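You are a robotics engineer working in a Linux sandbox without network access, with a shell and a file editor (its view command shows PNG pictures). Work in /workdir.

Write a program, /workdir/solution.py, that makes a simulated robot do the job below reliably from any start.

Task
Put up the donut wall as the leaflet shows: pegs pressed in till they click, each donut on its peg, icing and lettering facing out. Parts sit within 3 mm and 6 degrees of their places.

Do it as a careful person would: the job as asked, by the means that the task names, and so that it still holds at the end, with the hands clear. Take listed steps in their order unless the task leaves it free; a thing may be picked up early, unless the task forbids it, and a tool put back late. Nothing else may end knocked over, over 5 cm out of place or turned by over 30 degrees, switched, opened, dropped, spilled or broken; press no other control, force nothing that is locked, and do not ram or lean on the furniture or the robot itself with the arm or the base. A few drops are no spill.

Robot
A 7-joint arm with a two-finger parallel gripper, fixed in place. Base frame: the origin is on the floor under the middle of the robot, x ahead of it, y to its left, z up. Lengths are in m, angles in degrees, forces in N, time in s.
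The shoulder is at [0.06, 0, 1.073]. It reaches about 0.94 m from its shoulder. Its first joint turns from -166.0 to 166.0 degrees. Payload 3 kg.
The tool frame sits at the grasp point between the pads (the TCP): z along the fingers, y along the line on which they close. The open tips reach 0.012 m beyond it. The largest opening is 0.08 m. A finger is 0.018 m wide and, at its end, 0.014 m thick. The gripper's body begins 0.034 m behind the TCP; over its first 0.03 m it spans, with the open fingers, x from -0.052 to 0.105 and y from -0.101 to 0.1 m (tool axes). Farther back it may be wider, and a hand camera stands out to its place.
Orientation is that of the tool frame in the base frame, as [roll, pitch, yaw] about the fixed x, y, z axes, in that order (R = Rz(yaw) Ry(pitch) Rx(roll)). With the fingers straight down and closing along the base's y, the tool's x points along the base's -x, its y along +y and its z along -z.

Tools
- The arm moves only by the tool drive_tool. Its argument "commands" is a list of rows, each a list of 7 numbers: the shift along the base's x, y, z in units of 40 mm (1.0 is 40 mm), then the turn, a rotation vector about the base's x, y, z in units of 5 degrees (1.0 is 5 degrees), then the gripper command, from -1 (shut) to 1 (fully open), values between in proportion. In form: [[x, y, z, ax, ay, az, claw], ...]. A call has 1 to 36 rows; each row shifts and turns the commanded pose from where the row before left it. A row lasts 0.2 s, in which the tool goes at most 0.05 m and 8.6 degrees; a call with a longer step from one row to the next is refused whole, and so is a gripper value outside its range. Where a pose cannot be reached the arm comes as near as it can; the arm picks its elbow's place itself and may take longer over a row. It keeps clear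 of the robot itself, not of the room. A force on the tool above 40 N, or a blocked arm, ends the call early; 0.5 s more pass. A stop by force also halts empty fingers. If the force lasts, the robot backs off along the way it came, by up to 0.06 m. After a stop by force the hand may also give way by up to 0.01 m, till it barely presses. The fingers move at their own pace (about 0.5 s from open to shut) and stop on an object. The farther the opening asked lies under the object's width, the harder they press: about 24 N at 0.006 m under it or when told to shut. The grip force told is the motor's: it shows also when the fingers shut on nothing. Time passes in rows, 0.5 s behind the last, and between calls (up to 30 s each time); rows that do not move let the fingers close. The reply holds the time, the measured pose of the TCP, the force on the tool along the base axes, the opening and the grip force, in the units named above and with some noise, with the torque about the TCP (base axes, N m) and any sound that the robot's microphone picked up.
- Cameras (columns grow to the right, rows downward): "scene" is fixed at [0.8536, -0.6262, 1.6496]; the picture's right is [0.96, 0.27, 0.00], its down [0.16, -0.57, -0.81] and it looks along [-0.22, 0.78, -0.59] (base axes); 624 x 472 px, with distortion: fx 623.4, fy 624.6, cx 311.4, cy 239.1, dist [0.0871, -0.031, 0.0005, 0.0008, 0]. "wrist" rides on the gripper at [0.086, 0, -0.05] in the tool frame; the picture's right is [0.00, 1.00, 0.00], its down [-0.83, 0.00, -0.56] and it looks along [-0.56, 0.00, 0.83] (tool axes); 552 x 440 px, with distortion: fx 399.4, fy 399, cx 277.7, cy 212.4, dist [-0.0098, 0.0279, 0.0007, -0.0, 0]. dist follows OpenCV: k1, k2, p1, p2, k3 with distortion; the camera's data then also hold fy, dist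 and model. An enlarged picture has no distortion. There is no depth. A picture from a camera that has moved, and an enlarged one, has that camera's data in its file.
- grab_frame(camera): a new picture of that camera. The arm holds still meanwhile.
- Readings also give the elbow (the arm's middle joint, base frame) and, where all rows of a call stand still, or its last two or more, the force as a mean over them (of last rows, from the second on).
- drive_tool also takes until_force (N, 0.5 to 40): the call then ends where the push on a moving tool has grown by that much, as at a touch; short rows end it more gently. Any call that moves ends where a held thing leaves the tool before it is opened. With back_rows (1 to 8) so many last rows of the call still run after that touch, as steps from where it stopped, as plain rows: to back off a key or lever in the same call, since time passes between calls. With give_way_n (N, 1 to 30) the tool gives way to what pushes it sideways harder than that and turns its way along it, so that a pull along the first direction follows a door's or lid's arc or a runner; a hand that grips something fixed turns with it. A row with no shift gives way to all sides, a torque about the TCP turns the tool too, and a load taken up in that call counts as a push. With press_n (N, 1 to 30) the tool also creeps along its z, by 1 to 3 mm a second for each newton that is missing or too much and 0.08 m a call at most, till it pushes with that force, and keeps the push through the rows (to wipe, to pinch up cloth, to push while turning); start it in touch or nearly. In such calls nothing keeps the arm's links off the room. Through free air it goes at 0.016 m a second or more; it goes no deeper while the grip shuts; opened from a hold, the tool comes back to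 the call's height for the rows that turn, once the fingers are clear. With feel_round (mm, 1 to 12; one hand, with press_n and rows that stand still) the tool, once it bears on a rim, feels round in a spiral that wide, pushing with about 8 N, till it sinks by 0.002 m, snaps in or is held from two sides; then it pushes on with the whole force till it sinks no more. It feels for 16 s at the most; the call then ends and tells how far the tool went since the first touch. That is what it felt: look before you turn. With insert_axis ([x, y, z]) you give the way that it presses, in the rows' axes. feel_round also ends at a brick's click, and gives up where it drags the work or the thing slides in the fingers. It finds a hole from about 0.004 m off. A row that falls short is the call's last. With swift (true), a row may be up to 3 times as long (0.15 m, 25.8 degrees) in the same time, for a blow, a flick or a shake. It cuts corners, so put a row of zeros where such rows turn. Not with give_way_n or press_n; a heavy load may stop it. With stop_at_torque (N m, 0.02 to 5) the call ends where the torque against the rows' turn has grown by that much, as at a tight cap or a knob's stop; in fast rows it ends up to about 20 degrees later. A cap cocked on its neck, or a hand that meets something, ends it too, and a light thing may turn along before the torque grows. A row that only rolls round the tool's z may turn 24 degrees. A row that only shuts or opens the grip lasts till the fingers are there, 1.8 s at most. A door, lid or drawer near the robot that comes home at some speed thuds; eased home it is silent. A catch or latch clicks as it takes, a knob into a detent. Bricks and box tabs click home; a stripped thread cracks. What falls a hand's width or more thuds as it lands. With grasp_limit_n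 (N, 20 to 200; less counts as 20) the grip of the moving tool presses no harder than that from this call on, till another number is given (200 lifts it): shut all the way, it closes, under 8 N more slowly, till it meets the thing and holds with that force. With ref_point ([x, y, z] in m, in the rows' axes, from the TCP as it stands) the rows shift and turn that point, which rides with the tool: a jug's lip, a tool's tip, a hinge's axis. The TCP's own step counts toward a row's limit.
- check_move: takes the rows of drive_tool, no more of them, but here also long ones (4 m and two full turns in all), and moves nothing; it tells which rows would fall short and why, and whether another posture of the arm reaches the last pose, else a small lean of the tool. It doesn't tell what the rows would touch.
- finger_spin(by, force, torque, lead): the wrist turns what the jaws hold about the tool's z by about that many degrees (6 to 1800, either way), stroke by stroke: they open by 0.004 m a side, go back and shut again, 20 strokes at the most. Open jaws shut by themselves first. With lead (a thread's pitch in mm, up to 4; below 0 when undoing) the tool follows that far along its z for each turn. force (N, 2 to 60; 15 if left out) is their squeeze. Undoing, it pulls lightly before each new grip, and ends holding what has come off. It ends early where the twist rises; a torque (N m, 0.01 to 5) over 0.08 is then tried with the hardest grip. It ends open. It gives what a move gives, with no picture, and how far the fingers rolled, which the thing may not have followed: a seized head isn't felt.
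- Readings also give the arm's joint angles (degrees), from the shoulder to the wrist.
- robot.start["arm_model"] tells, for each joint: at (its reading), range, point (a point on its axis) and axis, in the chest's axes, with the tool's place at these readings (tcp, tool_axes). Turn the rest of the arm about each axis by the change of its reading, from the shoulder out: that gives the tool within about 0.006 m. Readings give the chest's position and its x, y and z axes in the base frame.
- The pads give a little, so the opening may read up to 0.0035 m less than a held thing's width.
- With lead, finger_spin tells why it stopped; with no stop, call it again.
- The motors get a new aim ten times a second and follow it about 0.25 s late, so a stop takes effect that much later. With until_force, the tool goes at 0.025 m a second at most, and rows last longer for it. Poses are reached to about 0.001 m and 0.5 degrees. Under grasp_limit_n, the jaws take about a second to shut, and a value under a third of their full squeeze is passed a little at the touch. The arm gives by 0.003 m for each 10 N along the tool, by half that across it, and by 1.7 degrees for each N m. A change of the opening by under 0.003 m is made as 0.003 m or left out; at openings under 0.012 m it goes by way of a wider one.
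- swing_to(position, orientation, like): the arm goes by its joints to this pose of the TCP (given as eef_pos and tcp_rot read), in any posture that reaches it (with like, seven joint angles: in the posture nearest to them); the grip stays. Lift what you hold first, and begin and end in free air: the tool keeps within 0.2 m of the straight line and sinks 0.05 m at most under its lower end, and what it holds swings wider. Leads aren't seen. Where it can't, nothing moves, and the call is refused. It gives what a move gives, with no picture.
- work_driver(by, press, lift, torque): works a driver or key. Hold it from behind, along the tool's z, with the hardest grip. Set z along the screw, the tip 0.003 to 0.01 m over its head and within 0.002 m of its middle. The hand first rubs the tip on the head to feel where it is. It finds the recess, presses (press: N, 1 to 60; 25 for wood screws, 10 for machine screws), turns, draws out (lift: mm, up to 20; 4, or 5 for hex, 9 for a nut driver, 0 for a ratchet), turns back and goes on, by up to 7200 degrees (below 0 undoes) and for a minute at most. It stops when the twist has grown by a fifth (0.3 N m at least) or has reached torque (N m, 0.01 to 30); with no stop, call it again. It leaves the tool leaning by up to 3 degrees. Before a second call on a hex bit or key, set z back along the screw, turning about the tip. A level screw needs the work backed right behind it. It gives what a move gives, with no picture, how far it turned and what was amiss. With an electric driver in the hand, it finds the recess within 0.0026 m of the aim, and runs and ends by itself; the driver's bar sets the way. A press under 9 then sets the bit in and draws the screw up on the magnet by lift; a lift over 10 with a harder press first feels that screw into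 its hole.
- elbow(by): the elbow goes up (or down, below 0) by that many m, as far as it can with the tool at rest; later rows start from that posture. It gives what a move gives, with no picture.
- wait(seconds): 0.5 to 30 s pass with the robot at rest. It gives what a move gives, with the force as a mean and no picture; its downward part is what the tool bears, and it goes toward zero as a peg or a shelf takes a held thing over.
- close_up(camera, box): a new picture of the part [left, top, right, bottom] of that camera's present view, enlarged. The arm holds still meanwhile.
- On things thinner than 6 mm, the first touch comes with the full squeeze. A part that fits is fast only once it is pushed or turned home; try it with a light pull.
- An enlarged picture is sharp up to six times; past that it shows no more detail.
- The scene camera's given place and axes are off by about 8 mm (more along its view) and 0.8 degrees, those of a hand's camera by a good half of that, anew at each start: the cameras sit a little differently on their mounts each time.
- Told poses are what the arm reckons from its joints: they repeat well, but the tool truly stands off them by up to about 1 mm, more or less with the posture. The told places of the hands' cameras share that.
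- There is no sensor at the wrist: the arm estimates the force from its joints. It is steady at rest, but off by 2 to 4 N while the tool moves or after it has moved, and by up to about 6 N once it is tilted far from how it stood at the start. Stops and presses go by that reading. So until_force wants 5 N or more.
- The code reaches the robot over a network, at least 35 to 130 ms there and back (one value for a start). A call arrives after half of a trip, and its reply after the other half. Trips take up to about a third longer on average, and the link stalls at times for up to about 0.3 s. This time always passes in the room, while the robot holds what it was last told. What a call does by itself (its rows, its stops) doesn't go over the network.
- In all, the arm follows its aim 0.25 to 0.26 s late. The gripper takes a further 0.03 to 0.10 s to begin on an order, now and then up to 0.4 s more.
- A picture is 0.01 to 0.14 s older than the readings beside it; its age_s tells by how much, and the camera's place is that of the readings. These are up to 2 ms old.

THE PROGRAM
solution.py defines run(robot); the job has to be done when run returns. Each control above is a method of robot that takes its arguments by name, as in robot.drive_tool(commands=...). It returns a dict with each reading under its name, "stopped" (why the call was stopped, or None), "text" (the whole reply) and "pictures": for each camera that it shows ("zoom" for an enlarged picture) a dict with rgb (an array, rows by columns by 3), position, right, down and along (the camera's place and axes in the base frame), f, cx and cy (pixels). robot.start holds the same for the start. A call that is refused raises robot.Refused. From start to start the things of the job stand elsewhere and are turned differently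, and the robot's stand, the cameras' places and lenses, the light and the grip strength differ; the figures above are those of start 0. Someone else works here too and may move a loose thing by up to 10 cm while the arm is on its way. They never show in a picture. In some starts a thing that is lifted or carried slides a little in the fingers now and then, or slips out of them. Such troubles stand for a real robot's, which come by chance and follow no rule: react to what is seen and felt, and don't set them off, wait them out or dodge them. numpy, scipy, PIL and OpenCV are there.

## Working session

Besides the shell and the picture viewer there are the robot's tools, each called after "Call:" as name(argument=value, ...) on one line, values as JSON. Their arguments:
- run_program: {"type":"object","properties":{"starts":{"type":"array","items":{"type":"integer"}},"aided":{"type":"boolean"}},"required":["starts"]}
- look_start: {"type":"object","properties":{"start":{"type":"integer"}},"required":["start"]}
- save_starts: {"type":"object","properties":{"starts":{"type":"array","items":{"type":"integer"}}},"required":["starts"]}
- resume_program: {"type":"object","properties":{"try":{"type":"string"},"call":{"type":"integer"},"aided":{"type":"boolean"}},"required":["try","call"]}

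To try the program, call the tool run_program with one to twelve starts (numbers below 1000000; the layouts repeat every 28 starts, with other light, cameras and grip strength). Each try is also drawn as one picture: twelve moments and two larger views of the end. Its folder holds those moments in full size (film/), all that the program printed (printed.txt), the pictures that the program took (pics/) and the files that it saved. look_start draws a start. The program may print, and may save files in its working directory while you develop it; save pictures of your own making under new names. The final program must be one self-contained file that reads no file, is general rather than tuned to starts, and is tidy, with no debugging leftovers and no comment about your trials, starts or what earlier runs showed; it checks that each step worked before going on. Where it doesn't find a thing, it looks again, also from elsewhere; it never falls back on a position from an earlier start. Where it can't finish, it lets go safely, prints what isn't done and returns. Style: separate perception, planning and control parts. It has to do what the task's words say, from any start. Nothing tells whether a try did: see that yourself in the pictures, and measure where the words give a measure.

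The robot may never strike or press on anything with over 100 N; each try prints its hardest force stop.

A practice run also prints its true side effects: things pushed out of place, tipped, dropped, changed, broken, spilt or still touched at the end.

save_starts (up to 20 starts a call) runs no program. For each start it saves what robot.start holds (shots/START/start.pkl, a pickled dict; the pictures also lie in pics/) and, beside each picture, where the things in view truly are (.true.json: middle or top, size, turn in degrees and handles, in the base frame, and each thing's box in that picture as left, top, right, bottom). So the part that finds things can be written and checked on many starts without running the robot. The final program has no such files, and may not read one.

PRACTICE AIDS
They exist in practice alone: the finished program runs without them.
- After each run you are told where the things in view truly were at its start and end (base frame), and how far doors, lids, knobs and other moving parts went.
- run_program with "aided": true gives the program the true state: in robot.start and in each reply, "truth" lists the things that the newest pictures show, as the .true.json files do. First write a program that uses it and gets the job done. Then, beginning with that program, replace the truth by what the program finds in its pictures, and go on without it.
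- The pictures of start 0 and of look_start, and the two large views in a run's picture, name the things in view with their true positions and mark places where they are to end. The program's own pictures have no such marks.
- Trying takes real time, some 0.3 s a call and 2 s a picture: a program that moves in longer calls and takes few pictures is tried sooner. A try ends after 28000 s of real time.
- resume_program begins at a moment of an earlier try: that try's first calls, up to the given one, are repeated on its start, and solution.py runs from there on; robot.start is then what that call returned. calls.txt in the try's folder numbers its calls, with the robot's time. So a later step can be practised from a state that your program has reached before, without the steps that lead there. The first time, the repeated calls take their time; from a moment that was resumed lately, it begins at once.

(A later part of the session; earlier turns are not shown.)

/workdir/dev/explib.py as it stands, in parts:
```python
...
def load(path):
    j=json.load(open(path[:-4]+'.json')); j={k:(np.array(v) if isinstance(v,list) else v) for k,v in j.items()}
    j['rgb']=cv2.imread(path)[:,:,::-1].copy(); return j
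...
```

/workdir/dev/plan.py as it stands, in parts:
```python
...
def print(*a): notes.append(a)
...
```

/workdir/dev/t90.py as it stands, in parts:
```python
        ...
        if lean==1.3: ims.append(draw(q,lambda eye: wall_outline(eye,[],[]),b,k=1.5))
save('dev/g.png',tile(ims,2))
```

Call:
run_program(starts=[100,101,102,103,104,105,106,107,108,109,110,111], aided=false)

```text
start 100: the program ran to its end; ended at 603 s after 416 calls; force stops 0; side effects: none; picture: runs/031_start100/film.png
truly, at the start (base frame, m): peg board middle [0.206, 0.624, 0.856], turned 43.0 degrees; donut sign middle [0.301, 0.288, 0.761], turned -57.0 degrees; pink ring donut middle [0.701, 0.143, 0.756], turned -38.0 degrees; brown ring donut middle [0.534, 0.085, 0.757], turned 17.0 degrees; white ring donut middle [0.381, 0.155, 0.75], turned 29.0 degrees; white ring donut middle [0.752, 0.061, 0.755], turned 15.0 degrees; pink ring donut middle [0.609, -0.114, 0.755], turned 158.0 degrees; brown ring donut middle [0.453, 0.012, 0.755], turned -71.0 degrees; donut peg middle [0.27, 0.448, 0.773], turned -41.0 degrees; donut peg middle [0.301, 0.485, 0.773], turned -41.0 degrees; donut peg middle [0.333, 0.521, 0.773], turned -41.0 degrees; donut peg middle [0.306, 0.417, 0.773], turned -41.0 degrees; donut peg middle [0.338, 0.453, 0.773], turned -41.0 degrees; donut peg middle [0.369, 0.49, 0.773], turned -41.0 degrees; marble foot middle [0.488, 0.325, 0.756], turned -45.0 degrees; peg holder middle [0.319, 0.469, 0.748], turned -41.0 degrees
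truly, at the end (base frame, m): peg board middle [0.485, 0.321, 0.856], turned -45.0 degrees; donut sign middle [0.484, 0.321, 0.969], turned -45.0 degrees; pink ring donut middle [0.469, 0.305, 0.828], turned 135.0 degrees; brown ring donut middle [0.529, 0.245, 0.828], turned 137.0 degrees; white ring donut middle [0.528, 0.244, 0.903], turned -42.0 degrees; white ring donut middle [0.41, 0.365, 0.828], turned -43.0 degrees; pink ring donut middle [0.409, 0.365, 0.903], turned 138.0 degrees; brown ring donut middle [0.468, 0.304, 0.903], turned 134.0 degrees; donut peg middle [0.469, 0.305, 0.83], turned 135.0 degrees; donut peg middle [0.409, 0.365, 0.83], turned 137.0 degrees; donut peg middle [0.469, 0.305, 0.905], turned -171.0 degrees; donut peg middle [0.529, 0.245, 0.831], turned 135.0 degrees; donut peg middle [0.409, 0.365, 0.906], turned 5.0 degrees; donut peg middle [0.529, 0.245, 0.905], turned 135.0 degrees; marble foot middle [0.488, 0.325, 0.756], turned -45.0 degrees; peg holder middle [0.319, 0.468, 0.748], turned -40.0 degrees
The donut wall is up.

start 101: the program ran to its end; ended at 638 s after 462 calls; force stops 0; side effects: none; picture: runs/031_start101/film.png
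truly, at the start (base frame, m): peg board middle [0.42, 0.651, 0.856], turned 64.0 degrees; donut sign middle [0.497, 0.526, 0.761], turned -6.0 degrees; pink ring donut middle [0.897, -0.009, 0.755], turned -47.0 degrees; brown ring donut middle [0.616, 0.206, 0.75], turned -105.0 degrees; white ring donut middle [0.762, 0.06, 0.757], turned 116.0 degrees; white ring donut middle [0.829, -0.138, 0.75], turned 155.0 degrees; pink ring donut middle [0.558, 0.134, 0.75], turned -140.0 degrees; brown ring donut middle [0.809, -0.029, 0.757], turned -104.0 degrees; donut peg middle [0.418, 0.313, 0.773], turned -56.0 degrees; donut peg middle [0.458, 0.34, 0.773], turned -56.0 degrees; donut peg middle [0.497, 0.367, 0.773], turned -56.0 degrees; donut peg middle [0.445, 0.274, 0.773], turned -56.0 degrees; donut peg middle [0.485, 0.301, 0.773], turned -56.0 degrees; donut peg middle [0.524, 0.328, 0.773], turned -56.0 degrees
truly, at the end (base frame, m): peg board middle [0.7, 0.324, 0.856], turned -44.0 degrees; donut sign middle [0.7, 0.323, 0.969], turned -43.0 degrees; pink ring donut middle [0.686, 0.309, 0.828], turned 134.0 degrees; brown ring donut middle [0.684, 0.307, 0.903], turned 136.0 degrees; white ring donut middle [0.746, 0.249, 0.903], turned -44.0 degrees; white ring donut middle [0.623, 0.366, 0.828], turned 138.0 degrees; pink ring donut middle [0.623, 0.366, 0.902], turned -46.0 degrees; brown ring donut middle [0.747, 0.249, 0.828], turned 136.0 degrees; donut peg middle [0.623, 0.366, 0.831], turned 136.0 degrees; donut peg middle [0.623, 0.366, 0.905], turned 136.0 degrees; donut peg middle [0.746, 0.249, 0.905], turned 135.0 degrees; donut peg middle [0.685, 0.307, 0.906], turned 49.0 degrees; donut peg middle [0.685, 0.308, 0.831], turned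 136.0 degrees; donut peg middle [0.746, 0.249, 0.831], turned 136.0 degrees; marble foot middle [0.704, 0.327, 0.756], turned -44.0 degrees; peg holder middle [0.472, 0.319, 0.748], turned -57.0 degrees
The donut wall is up.

start 102: the program ran to its end; ended at 636 s after 430 calls; force stops 0; side effects: none; picture: runs/031_start102/film.png
truly, at the start (base frame, m): peg board middle [0.177, 0.671, 0.856], turned 26.0 degrees; donut sign middle [0.514, 0.336, 0.761], turned -41.0 degrees; pink ring donut middle [0.485, 0.235, 0.75], turned 17.0 degrees; brown ring donut middle [0.62, 0.046, 0.752], turned -148.0 degrees; white ring donut middle [0.73, 0.212, 0.757], turned -34.0 degrees; white ring donut middle [0.839, 0.258, 0.755], turned 19.0 degrees; pink ring donut middle [0.408, 0.419, 0.75], turned 29.0 degrees; brown ring donut middle [0.713, 0.114, 0.757], turned 146.0 degrees; donut peg middle [0.221, 0.458, 0.773], turned -30.0 degrees; donut peg middle [0.245, 0.5, 0.773], turned -30.0 degrees; donut peg middle [0.268, 0.542, 0.773], turned -30.0 degrees; donut peg middle [0.263, 0.434, 0.773], turned -30.0 degrees; donut peg middle [0.286, 0.476, 0.773], turned -30.0 degrees; donut peg middle [0.31, 0.518, 0.773], turned -30.0 degrees; peg holder middle [0.266, 0.488, 0.748], turned -30.0 degrees; board holder middle [0.177, 0.671, 0.757], turned -64.0 degrees
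truly, at the end (base frame, m): peg board middle [0.52, 0.499, 0.856], turned -45.0 degrees; donut sign middle [0.519, 0.498, 0.969], turned -45.0 degrees; pink ring donut middle [0.443, 0.542, 0.903], turned -43.0 degrees; brown ring donut middle [0.504, 0.482, 0.903], turned -47.0 degrees; white ring donut middle [0.563, 0.422, 0.903], turned -40.0 degrees; white ring donut middle [0.443, 0.543, 0.828], turned 129.0 degrees; pink ring donut middle [0.504, 0.482, 0.828], turned 134.0 degrees; brown ring donut middle [0.564, 0.422, 0.828], turned -45.0 degrees; donut peg middle [0.503, 0.482, 0.906], turned 135.0 degrees; donut peg middle [0.563, 0.422, 0.905], turned 134.0 degrees; donut peg middle [0.443, 0.542, 0.905], turned 135.0 degrees; donut peg middle [0.564, 0.423, 0.83], turned 136.0 degrees; donut peg middle [0.504, 0.483, 0.831], turned 137.0 degrees; donut peg middle [0.444, 0.543, 0.83], turned 129.0 degrees; marble foot middle [0.523, 0.502, 0.756], turned -45.0 degrees; peg holder middle [0.265, 0.488, 0.748], turned -30.0 degrees
hang donut: the donut is not where it was
The donut wall is up.

start 103: the program ran to its end; ended at 824 s after 560 calls; force stops 0; side effects: none; picture: runs/031_start103/film.png
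truly, at the start (base frame, m): peg board middle [0.209, 0.712, 0.856], turned 29.0 degrees; donut sign middle [0.625, 0.647, 0.761], turned 150.0 degrees; pink ring donut middle [0.5, 0.322, 0.75], turned -86.0 degrees; brown ring donut middle [0.71, 0.002, 0.75], turned 19.0 degrees; white ring donut middle [0.631, 0.128, 0.757], turned 113.0 degrees; white ring donut middle [0.484, 0.212, 0.75], turned 112.0 degrees; pink ring donut middle [0.364, 0.388, 0.75], turned 149.0 degrees; brown ring donut middle [0.757, 0.08, 0.75], turned 116.0 degrees; donut peg middle [0.242, 0.554, 0.773], turned -59.0 degrees; donut peg middle [0.283, 0.579, 0.773], turned -59.0 degrees; donut peg middle [0.324, 0.604, 0.773], turned -59.0 degrees; donut peg middle [0.267, 0.513, 0.773], turned -59.0 degrees; donut peg middle [0.308, 0.538, 0.773], turned -59.0 degrees; donut peg middle [0.349, 0.563, 0.773], turned -59.0 degrees; peg holder middle [0.295, 0.558, 0.748], turned -59.0 degrees; marble foot middle [0.559, 0.467, 0.756], turned -45.0 degrees
truly, at the end (base frame, m): peg board middle [0.555, 0.464, 0.856], turned -45.0 degrees; donut sign middle [0.555, 0.464, 0.969], turned -45.0 degrees; pink ring donut middle [0.539, 0.448, 0.828], turned 143.0 degrees; brown ring donut middle [0.538, 0.448, 0.903], turned -44.0 degrees; white ring donut middle [0.479, 0.508, 0.828], turned -45.0 degrees; white ring donut middle [0.599, 0.388, 0.903], turned -44.0 degrees; pink ring donut middle [0.478, 0.507, 0.903], turned -44.0 degrees; brown ring donut middle [0.599, 0.388, 0.828], turned 126.0 degrees; donut peg middle [0.479, 0.508, 0.831], turned -46.0 degrees; donut peg middle [0.479, 0.508, 0.906], turned -45.0 degrees; donut peg middle [0.599, 0.388, 0.905], turned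 -45.0 degrees; donut peg middle [0.539, 0.448, 0.905], turned -129.0 degrees; donut peg middle [0.539, 0.448, 0.831], turned 137.0 degrees; donut peg middle [0.599, 0.388, 0.831], turned 137.0 degrees; marble foot middle [0.559, 0.467, 0.756], turned -45.0 degrees; peg holder middle [0.294, 0.557, 0.748], turned -58.0 degrees
press peg: no hole is within reach
press peg: no hole is within reach
press peg: no hole is within reach
The donut wall is up.

start 104: the program ran to its end; ended at 807 s after 525 calls; force stops 0; side effects: none; picture: runs/031_start104/film.png
truly, at the start (base frame, m): peg board middle [0.22, 0.703, 0.856], turned 58.0 degrees; donut sign middle [0.576, 0.658, 0.761], turned 76.0 degrees; pink ring donut middle [0.467, 0.354, 0.75], turned -176.0 degrees; brown ring donut middle [0.777, 0.126, 0.756], turned -109.0 degrees; white ring donut middle [0.706, 0.19, 0.757], turned 49.0 degrees; white ring donut middle [0.659, 0.282, 0.756], turned 177.0 degrees; pink ring donut middle [0.326, 0.388, 0.75], turned -135.0 degrees; brown ring donut middle [0.633, 0.032, 0.753], turned -125.0 degrees; donut peg middle [0.199, 0.517, 0.773], turned -54.0 degrees; donut peg middle [0.237, 0.545, 0.773], turned -54.0 degrees; donut peg middle [0.276, 0.573, 0.773], turned -54.0 degrees; donut peg middle [0.227, 0.478, 0.773], turned -54.0 degrees; donut peg middle [0.266, 0.506, 0.773], turned -54.0 degrees; donut peg middle [0.304, 0.535, 0.773], turned -54.0 degrees; peg holder middle [0.251, 0.526, 0.748], turned -54.0 degrees; marble foot middle [0.559, 0.467, 0.756], turned -45.0 degrees
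truly, at the end (base frame, m): peg board middle [0.556, 0.463, 0.856], turned -45.0 degrees; donut sign middle [0.556, 0.462, 0.969], turned -45.0 degrees; pink ring donut middle [0.54, 0.447, 0.828], turned 143.0 degrees; brown ring donut middle [0.601, 0.387, 0.828], turned 134.0 degrees; white ring donut middle [0.481, 0.508, 0.828], turned 133.0 degrees; white ring donut middle [0.6, 0.387, 0.903], turned -44.0 degrees; pink ring donut middle [0.479, 0.507, 0.903], turned 137.0 degrees; brown ring donut middle [0.54, 0.448, 0.903], turned 145.0 degrees; donut peg middle [0.477, 0.504, 0.905], turned 143.0 degrees; donut peg middle [0.6, 0.387, 0.905], turned -45.0 degrees; donut peg middle [0.54, 0.447, 0.905], turned 135.0 degrees; donut peg middle [0.48, 0.507, 0.831], turned -94.0 degrees; donut peg middle [0.54, 0.447, 0.831], turned 136.0 degrees; donut peg middle [0.6, 0.387, 0.831], turned 135.0 degrees; marble foot middle [0.559, 0.467, 0.756], turned -45.0 degrees; peg holder middle [0.25, 0.527, 0.748], turned -53.0 degrees
hang donut: the donut is not where it was
The donut wall is up.

start 105: the program ran to its end; ended at 796 s after 551 calls; force stops 0; side effects: none; picture: runs/031_start105/film.png
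truly, at the start (base frame, m): peg board middle [0.203, 0.766, 0.856], turned 57.0 degrees; donut sign middle [0.324, 0.537, 0.761], turned 10.0 degrees; pink ring donut middle [0.668, 0.3, 0.757], turned -147.0 degrees; brown ring donut middle [0.442, 0.446, 0.75], turned 101.0 degrees; white ring donut middle [0.753, 0.4, 0.757], turned -10.0 degrees; white ring donut middle [0.834, 0.299, 0.757], turned 150.0 degrees; pink ring donut middle [0.591, 0.137, 0.75], turned -135.0 degrees; brown ring donut middle [0.782, 0.225, 0.756], turned -111.0 degrees; donut peg middle [0.246, 0.666, 0.773], turned -43.0 degrees; donut peg middle [0.279, 0.702, 0.773], turned -43.0 degrees; donut peg middle [0.311, 0.737, 0.773], turned -43.0 degrees; donut peg middle [0.281, 0.634, 0.773], turned -43.0 degrees; donut peg middle [0.314, 0.669, 0.773], turned -43.0 degrees; donut peg middle [0.346, 0.704, 0.773], turned -43.0 degrees
truly, at the end (base frame, m): peg board middle [0.556, 0.534, 0.856], turned -45.0 degrees; donut sign middle [0.556, 0.534, 0.969], turned -45.0 degrees; pink ring donut middle [0.539, 0.516, 0.828], turned -46.0 degrees; brown ring donut middle [0.54, 0.517, 0.902], turned -39.0 degrees; white ring donut middle [0.601, 0.457, 0.903], turned -55.0 degrees; white ring donut middle [0.481, 0.578, 0.828], turned -46.0 degrees; pink ring donut middle [0.48, 0.577, 0.903], turned 139.0 degrees; brown ring donut middle [0.6, 0.457, 0.828], turned -48.0 degrees; donut peg middle [0.54, 0.517, 0.905], turned 135.0 degrees; donut peg middle [0.6, 0.457, 0.905], turned -45.0 degrees; donut peg middle [0.48, 0.578, 0.905], turned -59.0 degrees; donut peg middle [0.6, 0.457, 0.83], turned 137.0 degrees; donut peg middle [0.54, 0.518, 0.831], turned 136.0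 degrees; donut peg middle [0.48, 0.578, 0.831], turned 88.0 degrees; marble foot middle [0.559, 0.537, 0.756], turned -45.0 degrees; slate platter middle [0.706, 0.289, 0.743], turned -47.0 degrees
The donut wall is up.

start 106: the program ran to its end; ended at 3879 s after 2513 calls; force stops 1, the hardest at 40 N; side effects: none; picture: runs/031_start106/film.png
truly, at the start (base frame, m): peg board middle [0.728, 0.265, 0.856], turned 21.0 degrees; donut sign middle [0.879, 0.068, 0.761], turned 150.0 degrees; pink ring donut middle [0.703, -0.316, 0.75], turned -91.0 degrees; brown ring donut middle [0.614, -0.292, 0.75], turned -71.0 degrees; white ring donut middle [0.723, -0.471, 0.757], turned 19.0 degrees; white ring donut middle [0.683, -0.573, 0.754], turned -90.0 degrees; pink ring donut middle [0.617, -0.415, 0.757], turned -68.0 degrees; brown ring donut middle [0.602, -0.119, 0.75], turned -165.0 degrees; donut peg middle [0.64, 0.124, 0.773], turned -67.0 degrees; donut peg middle [0.684, 0.142, 0.773], turned -67.0 degrees; donut peg middle [0.728, 0.161, 0.773], turned -67.0 degrees; donut peg middle [0.659, 0.079, 0.773], turned -67.0 degrees; donut peg middle [0.703, 0.098, 0.773], turned -67.0 degrees; donut peg middle [0.747, 0.117, 0.773], turned -67.0 degrees
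truly, at the end (base frame, m): peg board middle [0.824, -0.166, 0.856], turned -90.0 degrees; donut sign middle [0.823, -0.165, 0.969], turned -90.0 degrees; pink ring donut middle [0.8, -0.081, 0.903], turned 92.0 degrees; brown ring donut middle [0.8, -0.251, 0.828], turned -84.0 degrees; white ring donut middle [0.802, -0.251, 0.903], turned -78.0 degrees; white ring donut middle [0.741, -0.165, 0.764], turned 82.0 degrees; pink ring donut middle [0.801, -0.165, 0.827], turned 85.0 degrees; brown ring donut middle [0.8, -0.166, 0.903], turned -98.0 degrees; donut peg middle [0.801, -0.166, 0.905], turned 90.0 degrees; donut peg middle [0.801, -0.251, 0.905], turned 91.0 degrees; donut peg middle [0.801, -0.081, 0.905], turned 90.0 degrees; donut peg middle [0.801, -0.251, 0.831], turned 88.0 degrees; donut peg middle [0.801, -0.165, 0.829], turned 87.0 degrees; donut peg middle [0.801, -0.081, 0.831], turned -10.0 degrees; marble foot middle [0.828, -0.165, 0.756], turned -90.0 degrees; peg holder middle [0.693, 0.121, 0.748], turned -67.0 degrees
put up board: the board did not go into the slot
put up sign: the arm did not get to where it was sent
put up sign: the sign was not found
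put up sign: the sign was not found
put up sign: the sign was not found
hang donut: it slipped out of the fingers
hang donut: the donut had to be laid out first
hang donut: it slipped out of the fingers
hang donut: the donut had to be laid out first
hang donut: the donut has slid too far in the fingers
hang donut: it slipped out of the fingers
hang donut: it slipped out of the fingers
hang donut: no white donut was found
hang donut: the donut has slid too far in the fingers
hang donut: found no way to lay the donut out
hang donut: no white donut was found
hang donut: no white donut was found
hang donut: no white donut was found
Not done: donut 4 (white) is not hung

start 107: the program ran to its end; ended at 1001 s after 649 calls; force stops 0; side effects: none; picture: runs/031_start107/film.png
truly, at the start (base frame, m): peg board middle [0.349, 0.802, 0.856], turned 50.0 degrees; donut sign middle [0.563, 0.454, 0.761], turned 134.0 degrees; pink ring donut middle [0.637, 0.33, 0.75], turned -142.0 degrees; brown ring donut middle [0.424, 0.469, 0.75], turned 4.0 degrees; white ring donut middle [0.791, 0.378, 0.755], turned 160.0 degrees; white ring donut middle [0.841, 0.278, 0.757], turned 70.0 degrees; pink ring donut middle [0.715, 0.271, 0.757], turned 39.0 degrees; brown ring donut middle [0.845, 0.145, 0.755], turned -105.0 degrees; donut peg middle [0.335, 0.582, 0.773], turned -20.0 degrees; donut peg middle [0.351, 0.628, 0.773], turned -20.0 degrees; donut peg middle [0.368, 0.673, 0.773], turned -20.0 degrees; donut peg middle [0.38, 0.566, 0.773], turned -20.0 degrees; donut peg middle [0.396, 0.611, 0.773], turned -20.0 degrees; donut peg middle [0.413, 0.656, 0.773], turned -20.0 degrees; marble foot middle [0.629, 0.537, 0.756], turned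 -45.0 degrees; peg holder middle [0.374, 0.619, 0.748], turned -20.0 degrees
truly, at the end (base frame, m): peg board middle [0.626, 0.535, 0.856], turned -45.0 degrees; donut sign middle [0.626, 0.534, 0.969], turned -45.0 degrees; pink ring donut middle [0.55, 0.579, 0.903], turned -47.0 degrees; brown ring donut middle [0.61, 0.519, 0.902], turned 137.0 degrees; white ring donut middle [0.669, 0.458, 0.903], turned -44.0 degrees; white ring donut middle [0.549, 0.578, 0.828], turned -45.0 degrees; pink ring donut middle [0.612, 0.52, 0.828], turned -44.0 degrees; brown ring donut middle [0.67, 0.459, 0.828], turned 134.0 degrees; donut peg middle [0.67, 0.458, 0.905], turned 135.0 degrees; donut peg middle [0.61, 0.519, 0.905], turned 135.0 degrees; donut peg middle [0.55, 0.579, 0.906], turned -77.0 degrees; donut peg middle [0.67, 0.459, 0.83], turned 134.0 degrees; donut peg middle [0.609, 0.517, 0.83], turned 138.0 degrees; donut peg middle [0.55, 0.579, 0.831], turned -119.0 degrees; marble foot middle [0.629, 0.537, 0.756], turned -45.0 degrees; peg holder middle [0.371, 0.618, 0.748], turned -21.0 degrees
hang donut: the donut had to be laid out first
hang donut: it slipped out of the fingers
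hang donut: the donut had to be laid out first
The donut wall is up.

start 108: the program ran to its end; ended at 932 s after 660 calls; force stops 0; side effects: none; picture: runs/031_start108/film.png
truly, at the start (base frame, m): peg board middle [0.198, 0.814, 0.856], turned 57.0 degrees; donut sign middle [0.342, 0.576, 0.761], turned -90.0 degrees; pink ring donut middle [0.521, 0.313, 0.757], turned -45.0 degrees; brown ring donut middle [0.691, 0.289, 0.757], turned 7.0 degrees; white ring donut middle [0.73, 0.452, 0.757], turned -106.0 degrees; white ring donut middle [0.778, 0.31, 0.757], turned 24.0 degrees; pink ring donut middle [0.628, 0.394, 0.757], turned 97.0 degrees; brown ring donut middle [0.466, 0.409, 0.75], turned 171.0 degrees; donut peg middle [0.181, 0.658, 0.773], turned -52.0 degrees; donut peg middle [0.219, 0.687, 0.773], turned -52.0 degrees; donut peg middle [0.257, 0.716, 0.773], turned -52.0 degrees; donut peg middle [0.21, 0.62, 0.773], turned -52.0 degrees; donut peg middle [0.248, 0.649, 0.773], turned -52.0 degrees; donut peg middle [0.286, 0.678, 0.773], turned -52.0 degrees
truly, at the end (base frame, m): peg board middle [0.555, 0.606, 0.856], turned -45.0 degrees; donut sign middle [0.555, 0.605, 0.969], turned -45.0 degrees; pink ring donut middle [0.478, 0.65, 0.903], turned 137.0 degrees; brown ring donut middle [0.599, 0.53, 0.828], turned 134.0 degrees; white ring donut middle [0.479, 0.649, 0.828], turned -62.0 degrees; white ring donut middle [0.599, 0.53, 0.903], turned 134.0 degrees; pink ring donut middle [0.539, 0.591, 0.828], turned 132.0 degrees; brown ring donut middle [0.539, 0.59, 0.903], turned -44.0 degrees; donut peg middle [0.599, 0.529, 0.905], turned 67.0 degrees; donut peg middle [0.539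, 0.589, 0.905], turned 135.0 degrees; donut peg middle [0.479, 0.649, 0.83], turned 135.0 degrees; donut peg middle [0.479, 0.65, 0.905], turned 136.0 degrees; donut peg middle [0.539, 0.59, 0.831], turned -48.0 degrees; donut peg middle [0.599, 0.529, 0.831], turned 137.0 degrees; marble foot middle [0.559, 0.608, 0.756], turned -45.0 degrees; peg holder middle [0.236, 0.666, 0.748], turned -49.0 degrees
put up board: the board did not go into the slot
press peg: it slipped out of the fingers
press peg: it slipped out of the fingers
press peg: the fingers missed their hold
press peg: the peg had to be set down anew first
press peg: the peg is not where it was
press peg: the peg is not where it was
The donut wall is up.

start 109: the program ran to its end; ended at 847 s after 543 calls; force stops 0; side effects: none; picture: runs/031_start109/film.png
truly, at the start (base frame, m): peg board middle [0.226, 0.761, 0.856], turned 20.0 degrees; donut sign middle [0.512, 0.738, 0.761], turned -76.0 degrees; pink ring donut middle [0.392, 0.41, 0.75], turned -43.0 degrees; brown ring donut middle [0.816, 0.144, 0.754], turned -57.0 degrees; white ring donut middle [0.714, 0.037, 0.757], turned 168.0 degrees; white ring donut middle [0.754, 0.203, 0.757], turned -48.0 degrees; pink ring donut middle [0.338, 0.352, 0.75], turned -163.0 degrees; brown ring donut middle [0.877, 0.22, 0.75], turned 43.0 degrees; donut peg middle [0.313, 0.543, 0.773], turned -44.0 degrees; donut peg middle [0.346, 0.577, 0.773], turned -44.0 degrees; donut peg middle [0.38, 0.612, 0.773], turned -44.0 degrees; donut peg middle [0.348, 0.509, 0.773], turned -44.0 degrees; donut peg middle [0.381, 0.544, 0.773], turned -44.0 degrees; donut peg middle [0.414, 0.579, 0.773], turned -44.0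 degrees
truly, at the end (base frame, m): peg board middle [0.555, 0.464, 0.856], turned -45.0 degrees; donut sign middle [0.555, 0.464, 0.969], turned -45.0 degrees; pink ring donut middle [0.539, 0.448, 0.828], turned 138.0 degrees; brown ring donut middle [0.539, 0.449, 0.903], turned -47.0 degrees; white ring donut middle [0.598, 0.388, 0.903], turned -44.0 degrees; white ring donut middle [0.479, 0.508, 0.828], turned 136.0 degrees; pink ring donut middle [0.48, 0.508, 0.903], turned -51.0 degrees; brown ring donut middle [0.599, 0.388, 0.828], turned -48.0 degrees; donut peg middle [0.479, 0.508, 0.831], turned 136.0 degrees; donut peg middle [0.539, 0.448, 0.905], turned 135.0 degrees; donut peg middle [0.599, 0.388, 0.906], turned 140.0 degrees; donut peg middle [0.599, 0.388, 0.831], turned 134.0 degrees; donut peg middle [0.539, 0.448, 0.831], turned 134.0 degrees; donut peg middle [0.479, 0.508, 0.905], turned -40.0 degrees; marble foot middle [0.559, 0.467, 0.756], turned -45.0 degrees; peg holder middle [0.364, 0.559, 0.748], turned -44.0 degrees
hang donut: the donut is not where it was
hang donut: the donut had to be laid out first
The donut wall is up.

start 110: the program ran to its end; ended at 5 s after 6 calls; force stops 0; side effects: none; picture: runs/031_start110/film.png
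truly, at the start (base frame, m): peg board middle [0.14, 0.753, 0.856], turned 46.0 degrees; donut sign middle [0.384, 0.752, 0.761], turned 32.0 degrees; pink ring donut middle [0.472, 0.377, 0.75], turned 144.0 degrees; brown ring donut middle [0.293, 0.437, 0.75], turned 47.0 degrees; white ring donut middle [0.733, 0.343, 0.757], turned -170.0 degrees; white ring donut middle [0.724, 0.174, 0.75], turned -122.0 degrees; pink ring donut middle [0.427, 0.228, 0.75], turned 43.0 degrees; brown ring donut middle [0.58, 0.323, 0.757], turned -4.0 degrees; donut peg middle [0.146, 0.567, 0.773], turned -17.0 degrees; donut peg middle [0.161, 0.613, 0.773], turned -17.0 degrees; donut peg middle [0.175, 0.658, 0.773], turned -17.0 degrees; donut peg middle [0.192, 0.552, 0.773], turned -17.0 degrees; donut peg middle [0.206, 0.598, 0.773], turned -17.0 degrees; donut peg middle [0.221, 0.644, 0.773], turned -17.0 degrees; peg holder middle [0.183, 0.605, 0.748], turned -17.0 degrees
truly, at the end (base frame, m): peg board middle [0.14, 0.753, 0.856], turned 46.0 degrees; donut sign middle [0.384, 0.752, 0.761], turned 32.0 degrees; pink ring donut middle [0.472, 0.377, 0.75], turned 144.0 degrees; brown ring donut middle [0.293, 0.437, 0.75], turned 47.0 degrees; white ring donut middle [0.733, 0.343, 0.757], turned -170.0 degrees; white ring donut middle [0.724, 0.174, 0.75], turned -122.0 degrees; pink ring donut middle [0.427, 0.228, 0.75], turned 43.0 degrees; brown ring donut middle [0.58, 0.323, 0.757], turned -4.0 degrees; donut peg middle [0.146, 0.567, 0.773], turned -17.0 degrees; donut peg middle [0.161, 0.613, 0.773], turned -17.0 degrees; donut peg middle [0.175, 0.658, 0.773], turned -17.0 degrees; donut peg middle [0.192, 0.552, 0.773], turned -17.0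 degrees; donut peg middle [0.206, 0.598, 0.773], turned -17.0 degrees; donut peg middle [0.221, 0.644, 0.773], turned -17.0 degrees; peg holder middle [0.183, 0.605, 0.748], turned -17.0 degrees
find the foot: the arm did not get to where it was sent
find the foot: the arm did not get to where it was sent
find the foot: the arm did not get to where it was sent
find the foot: the arm did not get to where it was sent
find the foot: the arm did not get to where it was sent
find the foot: the arm did not get to where it was sent
Not done: the board is not in the foot; the sign is not on its tab; peg 1 is not in; peg 2 is not in; peg 3 is not in; peg 4 is not in; peg 5 is not in; peg 6 is not in; donut 1 (pink) is not hung; donut 2 (brown) is not hung; donut 3 (white) is not hung; donut 4 (white) is not hung; donut 5 (pink) is not hung; donut 6 (brown) is not hung

start 111: the program ran to its end; ended at 864 s after 546 calls; force stops 0; side effects: none; picture: runs/031_start111/film.png
truly, at the start (base frame, m): peg board middle [0.287, 0.83, 0.856], turned 37.0 degrees; donut sign middle [0.376, 0.465, 0.761], turned 68.0 degrees; pink ring donut middle [0.636, 0.092, 0.75], turned 141.0 degrees; brown ring donut middle [0.551, 0.267, 0.75], turned 51.0 degrees; white ring donut middle [0.8, 0.355, 0.757], turned 60.0 degrees; white ring donut middle [0.904, 0.219, 0.75], turned 56.0 degrees; pink ring donut middle [0.756, 0.067, 0.754], turned -47.0 degrees; brown ring donut middle [0.457, 0.39, 0.75], turned 176.0 degrees; donut peg middle [0.297, 0.654, 0.773], turned -67.0 degrees; donut peg middle [0.342, 0.673, 0.773], turned -67.0 degrees; donut peg middle [0.386, 0.692, 0.773], turned -67.0 degrees; donut peg middle [0.316, 0.61, 0.773],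 turned -67.0 degrees; donut peg middle [0.36, 0.629, 0.773], turned -67.0 degrees; donut peg middle [0.405, 0.648, 0.773], turned -67.0 degrees; marble foot middle [0.594, 0.502, 0.756], turned -45.0 degrees; slate platter middle [0.754, 0.23, 0.743], turned -43.0 degrees
truly, at the end (base frame, m): peg board middle [0.592, 0.498, 0.856], turned -45.0 degrees; donut sign middle [0.591, 0.497, 0.969], turned -45.0 degrees; pink ring donut middle [0.515, 0.541, 0.903], turned -42.0 degrees; brown ring donut middle [0.635, 0.421, 0.828], turned 133.0 degrees; white ring donut middle [0.634, 0.421, 0.903], turned -42.0 degrees; white ring donut middle [0.515, 0.542, 0.828], turned -40.0 degrees; pink ring donut middle [0.575, 0.481, 0.828], turned -50.0 degrees; brown ring donut middle [0.575, 0.482, 0.902], turned -45.0 degrees; donut peg middle [0.515, 0.542, 0.906], turned -86.0 degrees; donut peg middle [0.635, 0.422, 0.906], turned -45.0 degrees; donut peg middle [0.575, 0.482, 0.905], turned 135.0 degrees; donut peg middle [0.515, 0.542, 0.831], turned -109.0 degrees; donut peg middle [0.576, 0.482, 0.83], turned 138.0 degrees; donut peg middle [0.636, 0.422, 0.831], turned 134.0 degrees; marble foot middle [0.594, 0.502, 0.756], turned -45.0 degrees; peg holder middle [0.35, 0.649, 0.748], turned -68.0 degrees
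hang donut: found no way to lay the donut out
hang donut: found no way to lay the donut out
hang donut: found no way to lay the donut out
hang donut: the fingers met something
hang donut: the donut had to be laid out first
The donut wall is up.
```

```bash
cd /workdir; cp solution.py dev/final_031.py; ls runs/031_start110 runs/031_start110/pics; cat runs/031_start110/calls.txt; cat runs/031_start110/pics/000_wrist.json; echo; ls runs/031_start104/pics | wc -l; head -5 runs/031_start104/calls.txt; ls runs/031_start104/pics | head -8
```

```text
runs/031_start110:
calls.txt
film
film.png
pics
printed.txt
solution.py

runs/031_start110/pics:
000_scene.json
000_scene.png
000_wrist.json
000_wrist.png
1 0.8 s drive_tool
2 1.6 s drive_tool
3 2.4 s drive_tool
4 3.2 s drive_tool
5 4.0 s drive_tool
6 4.8 s drive_tool
{"position": [-0.1917, 0.4377, 1.0837], "right": [0.0006, 1.0, 0.0012], "down": [0.8263, -0.0011, 0.5633], "along": [0.5633, 0.0006, -0.8263], "f": 399.4, "cx": 277.7, "cy": 212.4, "fy": 399.0, "dist": [-0.0098, 0.0279, 0.0007, -0.0, 0], "model": "radial", "age_s": 0.044}
206
1 2.0 s drive_tool
2 4.1 s swing_to
3 4.2 s grab_frame
4 6.3 s swing_to
5 6.4 s grab_frame
000_scene.json
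000_scene.png
000_wrist.json
000_wrist.png
003_wrist.json
003_wrist.png
006_wrist.json
006_wrist.png
```

View /workdir/runs/031_start110/film.png

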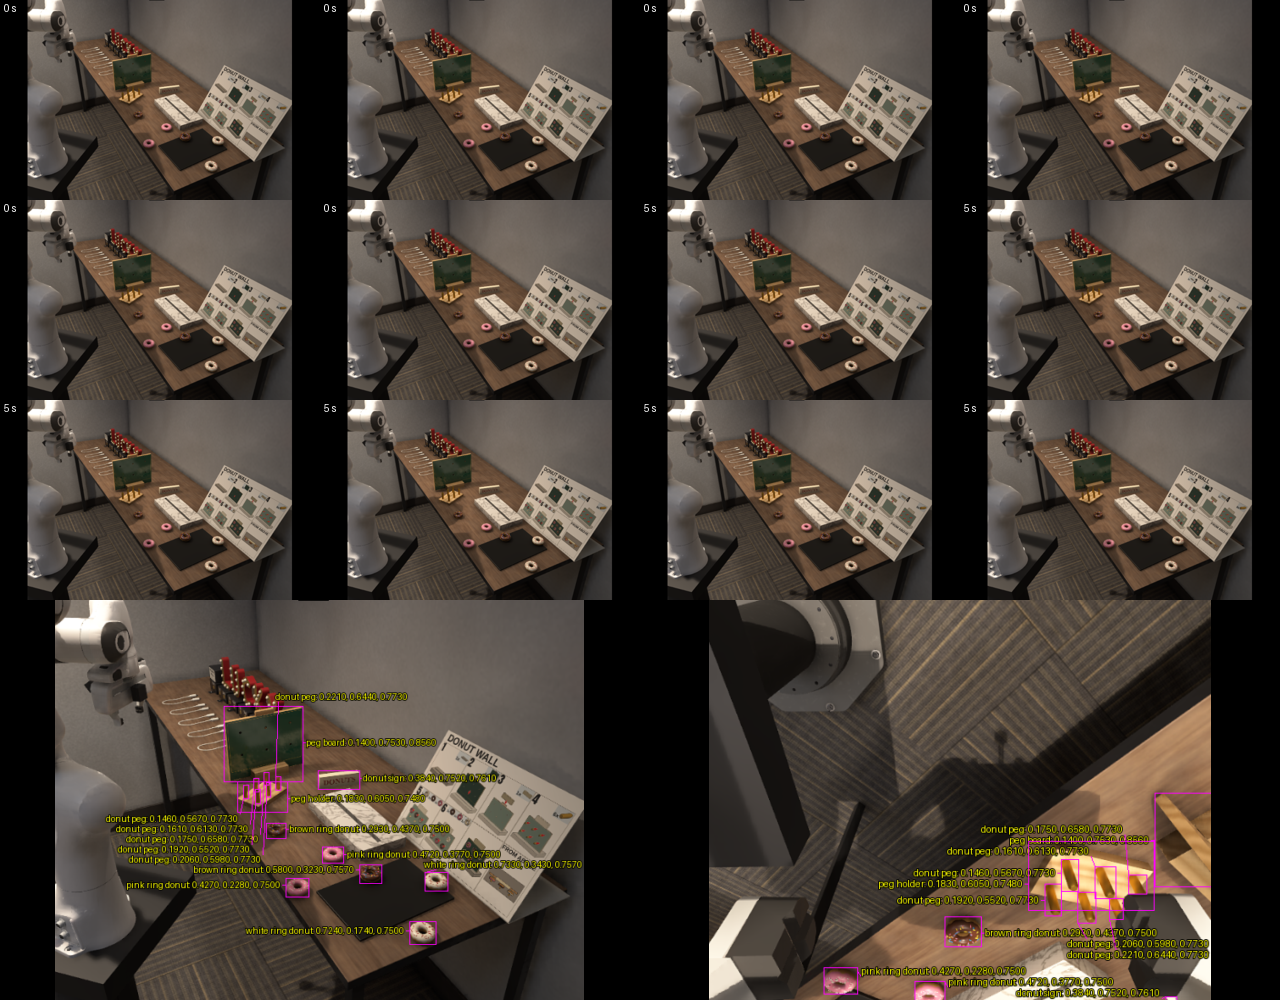

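Call:
save_starts(starts=[110])

```text
shots/110: start.pkl, pics/000_scene.true.json, pics/000_wrist.true.json
```

```bash
cd /workdir && python - <<'E'
import pickle,glob
for f in sorted(glob.glob('shots/*/start.pkl'),key=lambda f:int(f.split('/')[1])):
    s=pickle.load(open(f,'rb')); print(f.split('/')[1],s['eef_pos'],s['joint angles'])
E
cat > solution.py <<'E'
import numpy as np
def run(robot):
    print(robot.start['text'][:600])
    for name,row in dict(up=[0,0,0.5,0,0,0,1],fwd=[0.5,0,0,0,0,0,1],left=[0,0.5,0,0,0,0,1],down=[0,0,-0.5,0,0,0,1]).items():
        print(name,robot.check_move(commands=[row]*5)['text'][:500])
    r=robot.drive_tool(commands=[[0,0,0.5,0,0,0,1]]*5); print(r['stopped'],'|',r['text'][:900])
    q=list(r['joint angles']); a=np.radians(-15); p=np.array(r['eef_pos'])-[0.06,0,0]
    p=[0.06+np.cos(a)*p[0]-np.sin(a)*p[1],np.sin(a)*p[0]+np.cos(a)*p[1],p[2]+0.08]; q[0]-=15
    try:
        r=robot.swing_to(position=[float(x) for x in p],orientation=[r['tcp_rot'][0],r['tcp_rot'][1],r['tcp_rot'][2]-15],like=q); print(r['text'][:600])
    except robot.Refused as e: print('refused',e)
E
```

```text
0 [0.2154, 0.4126, 1.0658] [69.3, -18.0, 0.0, 138.8, 0.0, 59.1, 69.4]
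1 [0.3863, 0.2935, 1.1144] [41.8, -20.7, 0.2, 134.0, 0.1, 66.7, 41.9]
2 [0.0032, 0.5196, 1.0959] [24.1, -15.1, 67.7, 120.6, 15.3, 66.0, 84.7]
3 [0.3637, 0.4027, 1.1073] [52.4, -8.9, 0.6, 123.3, 0.1, 65.6, 52.9]
4 [0.3807, 0.2572, 1.112] [38.0, -25.7, 0.7, 138.7, 0.3, 67.0, 38.5]
5 [0.3918, 0.1232, 1.0643] [24.2, -34.6, -3.5, 152.7, -2.4, 61.9, 22.4]
6 [0.3601, 0.3043, 1.0564] [51.4, -19.9, -5.8, 142.1, -2.3, 57.7, 47.3]
7 [0.4461, 0.0392, 1.03] [5.3, -25.2, 0.5, 150.8, 0.3, 54.4, 5.5]
8 [0.3922, 0.1074, 1.1041] [16.6, -37.4, 1.1, 148.7, 0.8, 68.8, 17.2]
9 [0.4193, 0.3478, 1.0169] [43.5, -4.4, 0.5, 132.2, 0.1, 52.1, 44.0]
10 [0.4131, 0.1893, 1.0852] [28.0, -26.5, 0.2, 143.4, 0.0, 63.1, 28.3]
11 [0.2767, 0.4707, 1.0968] [64.3, -6.1, 1.0, 121.8, 0.1, 64.3, 65.2]
12 [0.4778, 0.2292, 1.1044] [27.8, -13.6, 0.9, 128.7, 0.3, 64.9, 28.6]
13 [0.3686, 0.3781, 1.0363] [50.7, -7.8, 0.1, 133.1, 0.0, 54.7, 50.8]
14 [0.3983, 0.0995, 1.1148] [14.8, -37.0, 1.4, 147.0, 0.9, 70.0, 15.7]
15 [0.2907, 0.3884, 1.1158] [75.3, -19.1, -14.5, 131.7, -5.1, 66.9, 63.5]
16 [0.4691, 0.018, 1.0488] [2.1, -22.6, 0.3, 145.7, 0.2, 56.9, 2.4]
17 [0.3842, 0.0206, 1.0632] [12.9, -41.2, -8.7, 156.9, -6.4, 64.1, 9.1]
18 [0.484, 0.0301, 1.0576] [3.1, -20.3, 0.9, 142.3, 0.4, 58.0, 3.8]
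19 [0.394, 0.0548, 1.0683] [12.6, -38.1, -3.0, 154.6, -2.1, 63.6, 11.1]
20 [0.1356, 0.4252, 1.0238] [78.5, -16.5, 1.5, 144.1, 0.5, 52.4, 79.6]
21 [0.3948, 0.1117, 1.1068] [17.2, -36.7, 1.0, 147.9, 0.7, 68.9, 17.8]
22 [0.3796, -0.2868, 1.0136] [12.7, -26.6, -53.2, 144.2, -25.8, 55.4, -22.1]
23 [-0.0262, 0.4822, 1.0436] [53.2, -11.6, 45.5, 132.0, 9.9, 56.4, 92.6]
24 [0.3597, 0.2048, 1.0952] [52.9, -35.8, -16.4, 147.7, -10.3, 67.3, 43.5]
25 [0.3645, 0.4252, 1.0088] [54.1, 0.0, 0.3, 128.2, -0.1, 51.8, 54.5]
26 [-0.1487, 0.4777, 1.0942] [64.8, -8.2, 47.0, 121.4, 6.6, 64.3, 108.6]
27 [0.1303, 0.4473, 1.1155] [76.6, -18.3, 4.0, 131.6, 1.4, 66.7, 79.9]
110 [-0.1053, 0.4372, 1.0346] [74.1, -13.7, 35.5, 136.8, 9.7, 54.9, 103.4]
```

Call:
resume_program(try="031_start110", call=1)

```text
start 110: the program ran to its end; ended at 4 s after 6 calls; force stops 0; side effects: none; picture: runs/033_start110/film.png
truly, at the start (base frame, m): peg board middle [0.14, 0.753, 0.856], turned 46.0 degrees; donut sign middle [0.384, 0.752, 0.761], turned 32.0 degrees; pink ring donut middle [0.472, 0.377, 0.75], turned 144.0 degrees; brown ring donut middle [0.293, 0.437, 0.75], turned 47.0 degrees; white ring donut middle [0.733, 0.343, 0.757], turned -170.0 degrees; white ring donut middle [0.724, 0.174, 0.75], turned -122.0 degrees; pink ring donut middle [0.427, 0.228, 0.75], turned 43.0 degrees; brown ring donut middle [0.58, 0.323, 0.757], turned -4.0 degrees; donut peg middle [0.146, 0.567, 0.773], turned -17.0 degrees; donut peg middle [0.161, 0.613, 0.773], turned -17.0 degrees; donut peg middle [0.175, 0.658, 0.773], turned -17.0 degrees; donut peg middle [0.192, 0.552, 0.773], turned -17.0 degrees; donut peg middle [0.206, 0.598, 0.773], turned -17.0 degrees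; donut peg middle [0.221, 0.644, 0.773], turned -17.0 degrees; peg holder middle [0.183, 0.605, 0.748], turned -17.0 degrees
truly, at the end (base frame, m): peg board middle [0.14, 0.753, 0.856], turned 46.0 degrees; donut sign middle [0.384, 0.752, 0.761], turned 32.0 degrees; pink ring donut middle [0.472, 0.377, 0.75], turned 144.0 degrees; brown ring donut middle [0.293, 0.437, 0.75], turned 47.0 degrees; white ring donut middle [0.733, 0.343, 0.757], turned -170.0 degrees; white ring donut middle [0.724, 0.174, 0.75], turned -122.0 degrees; pink ring donut middle [0.427, 0.228, 0.75], turned 43.0 degrees; brown ring donut middle [0.58, 0.323, 0.757], turned -4.0 degrees; donut peg middle [0.146, 0.567, 0.773], turned -17.0 degrees; donut peg middle [0.161, 0.613, 0.773], turned -17.0 degrees; donut peg middle [0.175, 0.658, 0.773], turned -17.0 degrees; donut peg middle [0.192, 0.552, 0.773], turned -17.0 degrees; donut peg middle [0.206, 0.598, 0.773], turned -17.0 degrees; donut peg middle [0.221, 0.644, 0.773], turned -17.0 degrees; peg holder middle [0.183, 0.605, 0.748], turned -17.0 degrees
time: 0.8
eef_pos: [-0.1056, 0.4371, 1.0346]
tcp_rot: [-180.0, 0.0, 179.9]
force: [-0.9, -0.6, -0.8]
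torque: [-0.09, -0.22, -0.08]
opening: 0.0799
grip_force: 0.1
joint angles: [74.1, -13.8, 35.6, 136.8, 9.7, 54.9, 103.4]
elbow: [0.0109, 0.004, 1.396]
joints allow a turn about the tool's z of: [0.0, -320.0]
chest position: [-0.0, 0.0001, 1.073]
chest axes: [[1.0, 0.0, 0.0], [0.0, 1.0, -0.0001], [0.0, 0.0001, 1.0]]
stops so far: 1
stopped in row 2: the arm was blocked (arm near the robot's body); the commanded pose is now the measured one
up every row is in reach
fwd every row is in reach
left every row is in reach
down every row is in reach
stopped in row 1: the arm was blocked (arm near the robot's body); the commanded pose is now the measured one | time: 1.9
eef_pos: [-0.1056, 0.4371, 1.0347]
tcp_rot: [-180.0, 0.0, 179.9]
force: [-0.8, -0.5, 0.8]
torque: [-0.05, -0.25, -0.11]
opening: 0.0799
grip_force: 0.0
joint angles: [74.1, -13.8, 35.6, 136.8, 9.7, 54.9, 103.4]
elbow: [0.0109, 0.004, 1.396]
joints allow a turn about the tool's z of: [0.0, -320.0]
chest position: [-0.0, -0.0, 1.073]
chest axes: [[1.0, 0.0, 0.0], [0.0, 1.0, 0.0], [0.0, 0.0, 1.0]]
stops so far: 2
stopped in row 1: the arm was blocked (arm near the robot's body); the commanded pose is now the measured one
time: 3.5
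eef_pos: [0.013, 0.4655, 1.1145]
tcp_rot: [-180.0, 0.1, 164.8]
force: [-0.5, -0.7, -0.2]
torque: [-0.07, -0.18, -0.2]
opening: 0.0799
grip_force: 0.1
joint angles: [43.5, -23.5, 46.8, 128.5, 18.0, 69.1, 96.3]
elbow: [-0.0349, -0.008, 1.3849]
chest position: [-0.0, -0.0, 1.073]
chest axes: [[1.0, -0.0001, 0.0], [0.0001, 1.0, 0.0], [0.0, 0.0, 1.0]]
stops so far: 2
```

```bash
cd /workdir && grep -h "robot's body" runs/0[12]*/log.txt | wc -l; grep -l "robot's body" runs/0[12]*/log.txt; cat > dev/pp.py <<'E'
"""python dev/pp.py run ncols scale n1 n2 ... | a-b : pictures by file number"""
import sys,glob,os,cv2,numpy as np
run,nc,k=sys.argv[1],int(sys.argv[2]),float(sys.argv[3])
fs={int(os.path.basename(f).split('_')[0]):f for f in glob.glob('runs/%s/pics/*_wrist.png'%run)}
ns=[]
for a in sys.argv[4:]:
    lo,hi=(a.split('-')*2)[:2]; ns+=[n for n in sorted(fs) if int(lo)<=n<=int(hi)]
ims=[]
for n in ns:
    im=cv2.resize(cv2.imread(fs[n]),None,fx=k,fy=k,interpolation=cv2.INTER_AREA if k<1 else cv2.INTER_CUBIC); cv2.putText(im,str(n),(3,15),0,0.55,(0,255,255),2); ims.append(im)
while len(ims)%nc: ims.append(ims[0]*0)
cv2.imwrite('dev/g.png',np.vstack([np.hstack(ims[i:i+nc]) for i in range(0,len(ims),nc)])); print(ns)
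E
ls runs/031_start104/pics | grep png | tr '\n' ' '; echo; awk '{printf "%s:%s:%s ", $1,$2,substr($4,1,2)}' runs/031_start104/calls.txt | cut -c1500-4200
```

```text
0
000_scene.png 000_wrist.png 003_wrist.png 006_wrist.png 008_wrist.png 011_wrist.png 013_wrist.png 017_wrist.png 021_wrist.png 024_wrist.png 027_wrist.png 031_wrist.png 035_wrist.png 054_wrist.png 065_wrist.png 082_wrist.png 084_wrist.png 087_wrist.png 103_wrist.png 106_wrist.png 108_wrist.png 110_wrist.png 124_wrist.png 137_wrist.png 151_wrist.png 164_wrist.png 177_wrist.png 188_wrist.png 201_wrist.png 212_wrist.png 224_wrist.png 235_wrist.png 247_wrist.png 256_wrist.png 272_wrist.png 276_wrist.png 278_wrist.png 288_wrist.png 295_wrist.png 298_wrist.png 301_wrist.png 305_wrist.png 309_wrist.png 311_wrist.png 313_wrist.png 323_wrist.png 333_wrist.png 337_wrist.png 340_wrist.png 344_wrist.png 347_wrist.png 350_wrist.png 360_wrist.png 369_wrist.png 372_wrist.png 375_wrist.png 378_wrist.png 380_wrist.png 382_wrist.png 385_wrist.png 396_wrist.png 400_wrist.png 406_wrist.png 417_wrist.png 422_wrist.png 428_wrist.png 430_wrist.png 432_wrist.png 444_wrist.png 446_wrist.png 448_wrist.png 452_wrist.png 454_wrist.png 456_wrist.png 467_wrist.png 473_wrist.png 477_wrist.png 480_wrist.png 485_wrist.png 488_wrist.png 491_wrist.png 493_wrist.png 495_wrist.png 497_wrist.png 500_wrist.png 502_wrist.png 506_wrist.png 508_wrist.png 510_wrist.png 520_wrist.png 527_wrist.png 534_wrist.png 537_wrist.png 543_wrist.png 545_wrist.png 547_wrist.png 557_wrist.png 563_wrist.png 566_wrist.png 569_wrist.png 573_wrist.png 575_wrist.png 577_wrist.png 
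8:dr 130:210.6:dr 131:213.9:sw 132:215.6:sw 133:217.8:sw 134:220.1:sw 135:220.2:gr 136:221.1:dr 137:223.2:dr 138:224.1:dr 139:224.9:dr 140:225.9:dr 141:227.7:dr 142:229.0:dr 143:231.3:sw 144:233.1:sw 145:234.9:sw 146:236.3:sw 147:236.5:gr 148:238.4:dr 149:240.2:dr 150:243.2:dr 151:244.0:dr 152:245.1:dr 153:247.1:dr 154:250.3:sw 155:252.4:sw 156:254.5:sw 157:254.6:gr 158:255.4:dr 159:257.6:dr 160:258.4:dr 161:259.5:dr 162:261.3:dr 163:262.3:dr 164:263.6:sw 165:265.4:sw 166:267.1:sw 167:268.9:sw 168:270.6:sw 169:270.8:gr 170:272.6:dr 171:273.7:dr 172:277.9:dr 173:278.7:dr 174:279.8:dr 175:280.8:dr 176:284.3:sw 177:286.7:sw 178:289.1:sw 179:289.2:gr 180:290.2:dr 181:292.4:dr 182:293.2:dr 183:294.2:dr 184:296.1:dr 185:297.1:dr 186:298.4:sw 187:301.2:sw 188:304.2:sw 189:305.5:sw 190:305.6:gr 191:307.5:dr 192:308.6:dr 193:312.2:dr 194:313.0:dr 195:314.0:dr 196:315.1:dr 197:316.7:sw 198:320.1:sw 199:323.3:sw 200:323.5:gr 201:324.3:dr 202:326.5:dr 203:327.3:dr 204:328.3:dr 205:330.1:dr 206:331.1:dr 207:333.6:sw 208:336.6:sw 209:338.3:sw 210:340.1:sw 211:340.2:gr 212:342.3:dr 213:344.3:dr 214:352.7:dr 215:355.3:dr 216:358.0:dr 217:359.8:dr 218:360.8:dr 219:360.9:gr 220:362.8:dr 221:363.7:dr 222:364.5:dr 223:365.5:dr 224:373.7:dr 225:376.4:dr 226:379.0:dr 227:379.9:dr 228:381.8:dr 229:382.7:dr 230:383.8:dr 231:384.8:dr 232:387.3:sw 233:388.5:sw 234:388.6:gr 235:391.6:sw 236:393.8:sw 237:393.9:gr 238:397.7:sw 239:397.8:gr 240:398.9:dr 241:401.1:dr 242:401.9:dr 243:403.0:dr 244:404.2:dr 245:405.3:wa 246:406.4:wa 247:407.5:wa 248:408.6:wa 249:408.8:gr 250:410.6:dr 251:411.8:sw 252:414.6:sw 253:416.6:sw 254:418.6:sw 255:418.8:gr 256:420.1:dr 257:422.5:dr 258:422.6:gr 259:423.8:dr 260:425.6:dr 261:425.8:gr 262:427.9:sw 263:430.9:sw 264:433.9:sw 265:434.0:gr 266:437.3:sw 267:439.1:sw 268:439.2:gr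 269:443.2:sw 270:443.3:gr 271:445.5:sw 272:445.6:gr 273:446.5:dr 274:448.6:dr 275:449.4:dr 276:450.5:dr 277:451.3:dr 278:452.4:wa 279:453.5:wa 280:454.7:wa 281:455.8:wa 282:455.9:gr 283:456.5:dr 284:457.7:wa 285:459.5:dr 286:461.5:sw 287:463.4:sw 288:465.5:sw 289:467.1:sw 290:468.1:sw 291:468.2:gr 292:469.6:dr 293:470.4:dr 294:472.8:dr 295:472.9:gr 296:474.2:dr 297:476.0:dr 298:476.1:gr 299:478.1:sw 300:479.7:sw 301:482.9:sw 302:483.0:gr 303:486.7:sw 304:486.8:gr 305:490.0:sw 306:491.3:sw 307:491.4:gr 308:492.5:dr 309:494.6:dr 310:495.5:dr 311:496.5:dr 312:497.3:dr 313:498.5:wa 314:499.6:wa 315:500.7:wa 316:501.8:wa 317:501.9:gr 318:502.6:dr 319:503.7:wa 320:505.6:dr 321:506.9:sw 322:509.4:sw 323:512.3:sw 324:513.9:sw 325:514.0:gr 326:515.3:dr 327:517.7:dr 328:517.9:gr 329:519.1:dr 330:521.0:dr 331:521.1:gr 332:524.1:sw 333:526.7:sw 334:526.9:gr 335:529.9:sw 336:530.0:gr 337:5
```

```bash
cd /workdir && grep -h "^## peg " runs/02[0-7]*/log.txt | awk '{print $3}' | sort | uniq -c; grep -n "^## peg False" runs/02[0-7]*/log.txt | cut -c1-100; python dev/pp.py 031_start104 2 1.3 256 272 247 276
```

```text
      2 False
    282 True
     68 in
runs/023_start36/log.txt:103:## peg False [-0.4  1.5  0.6]
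runs/024_start36/log.txt:444:## peg False [-1.   0.1  3.5]
[256, 272, 247, 276]
```

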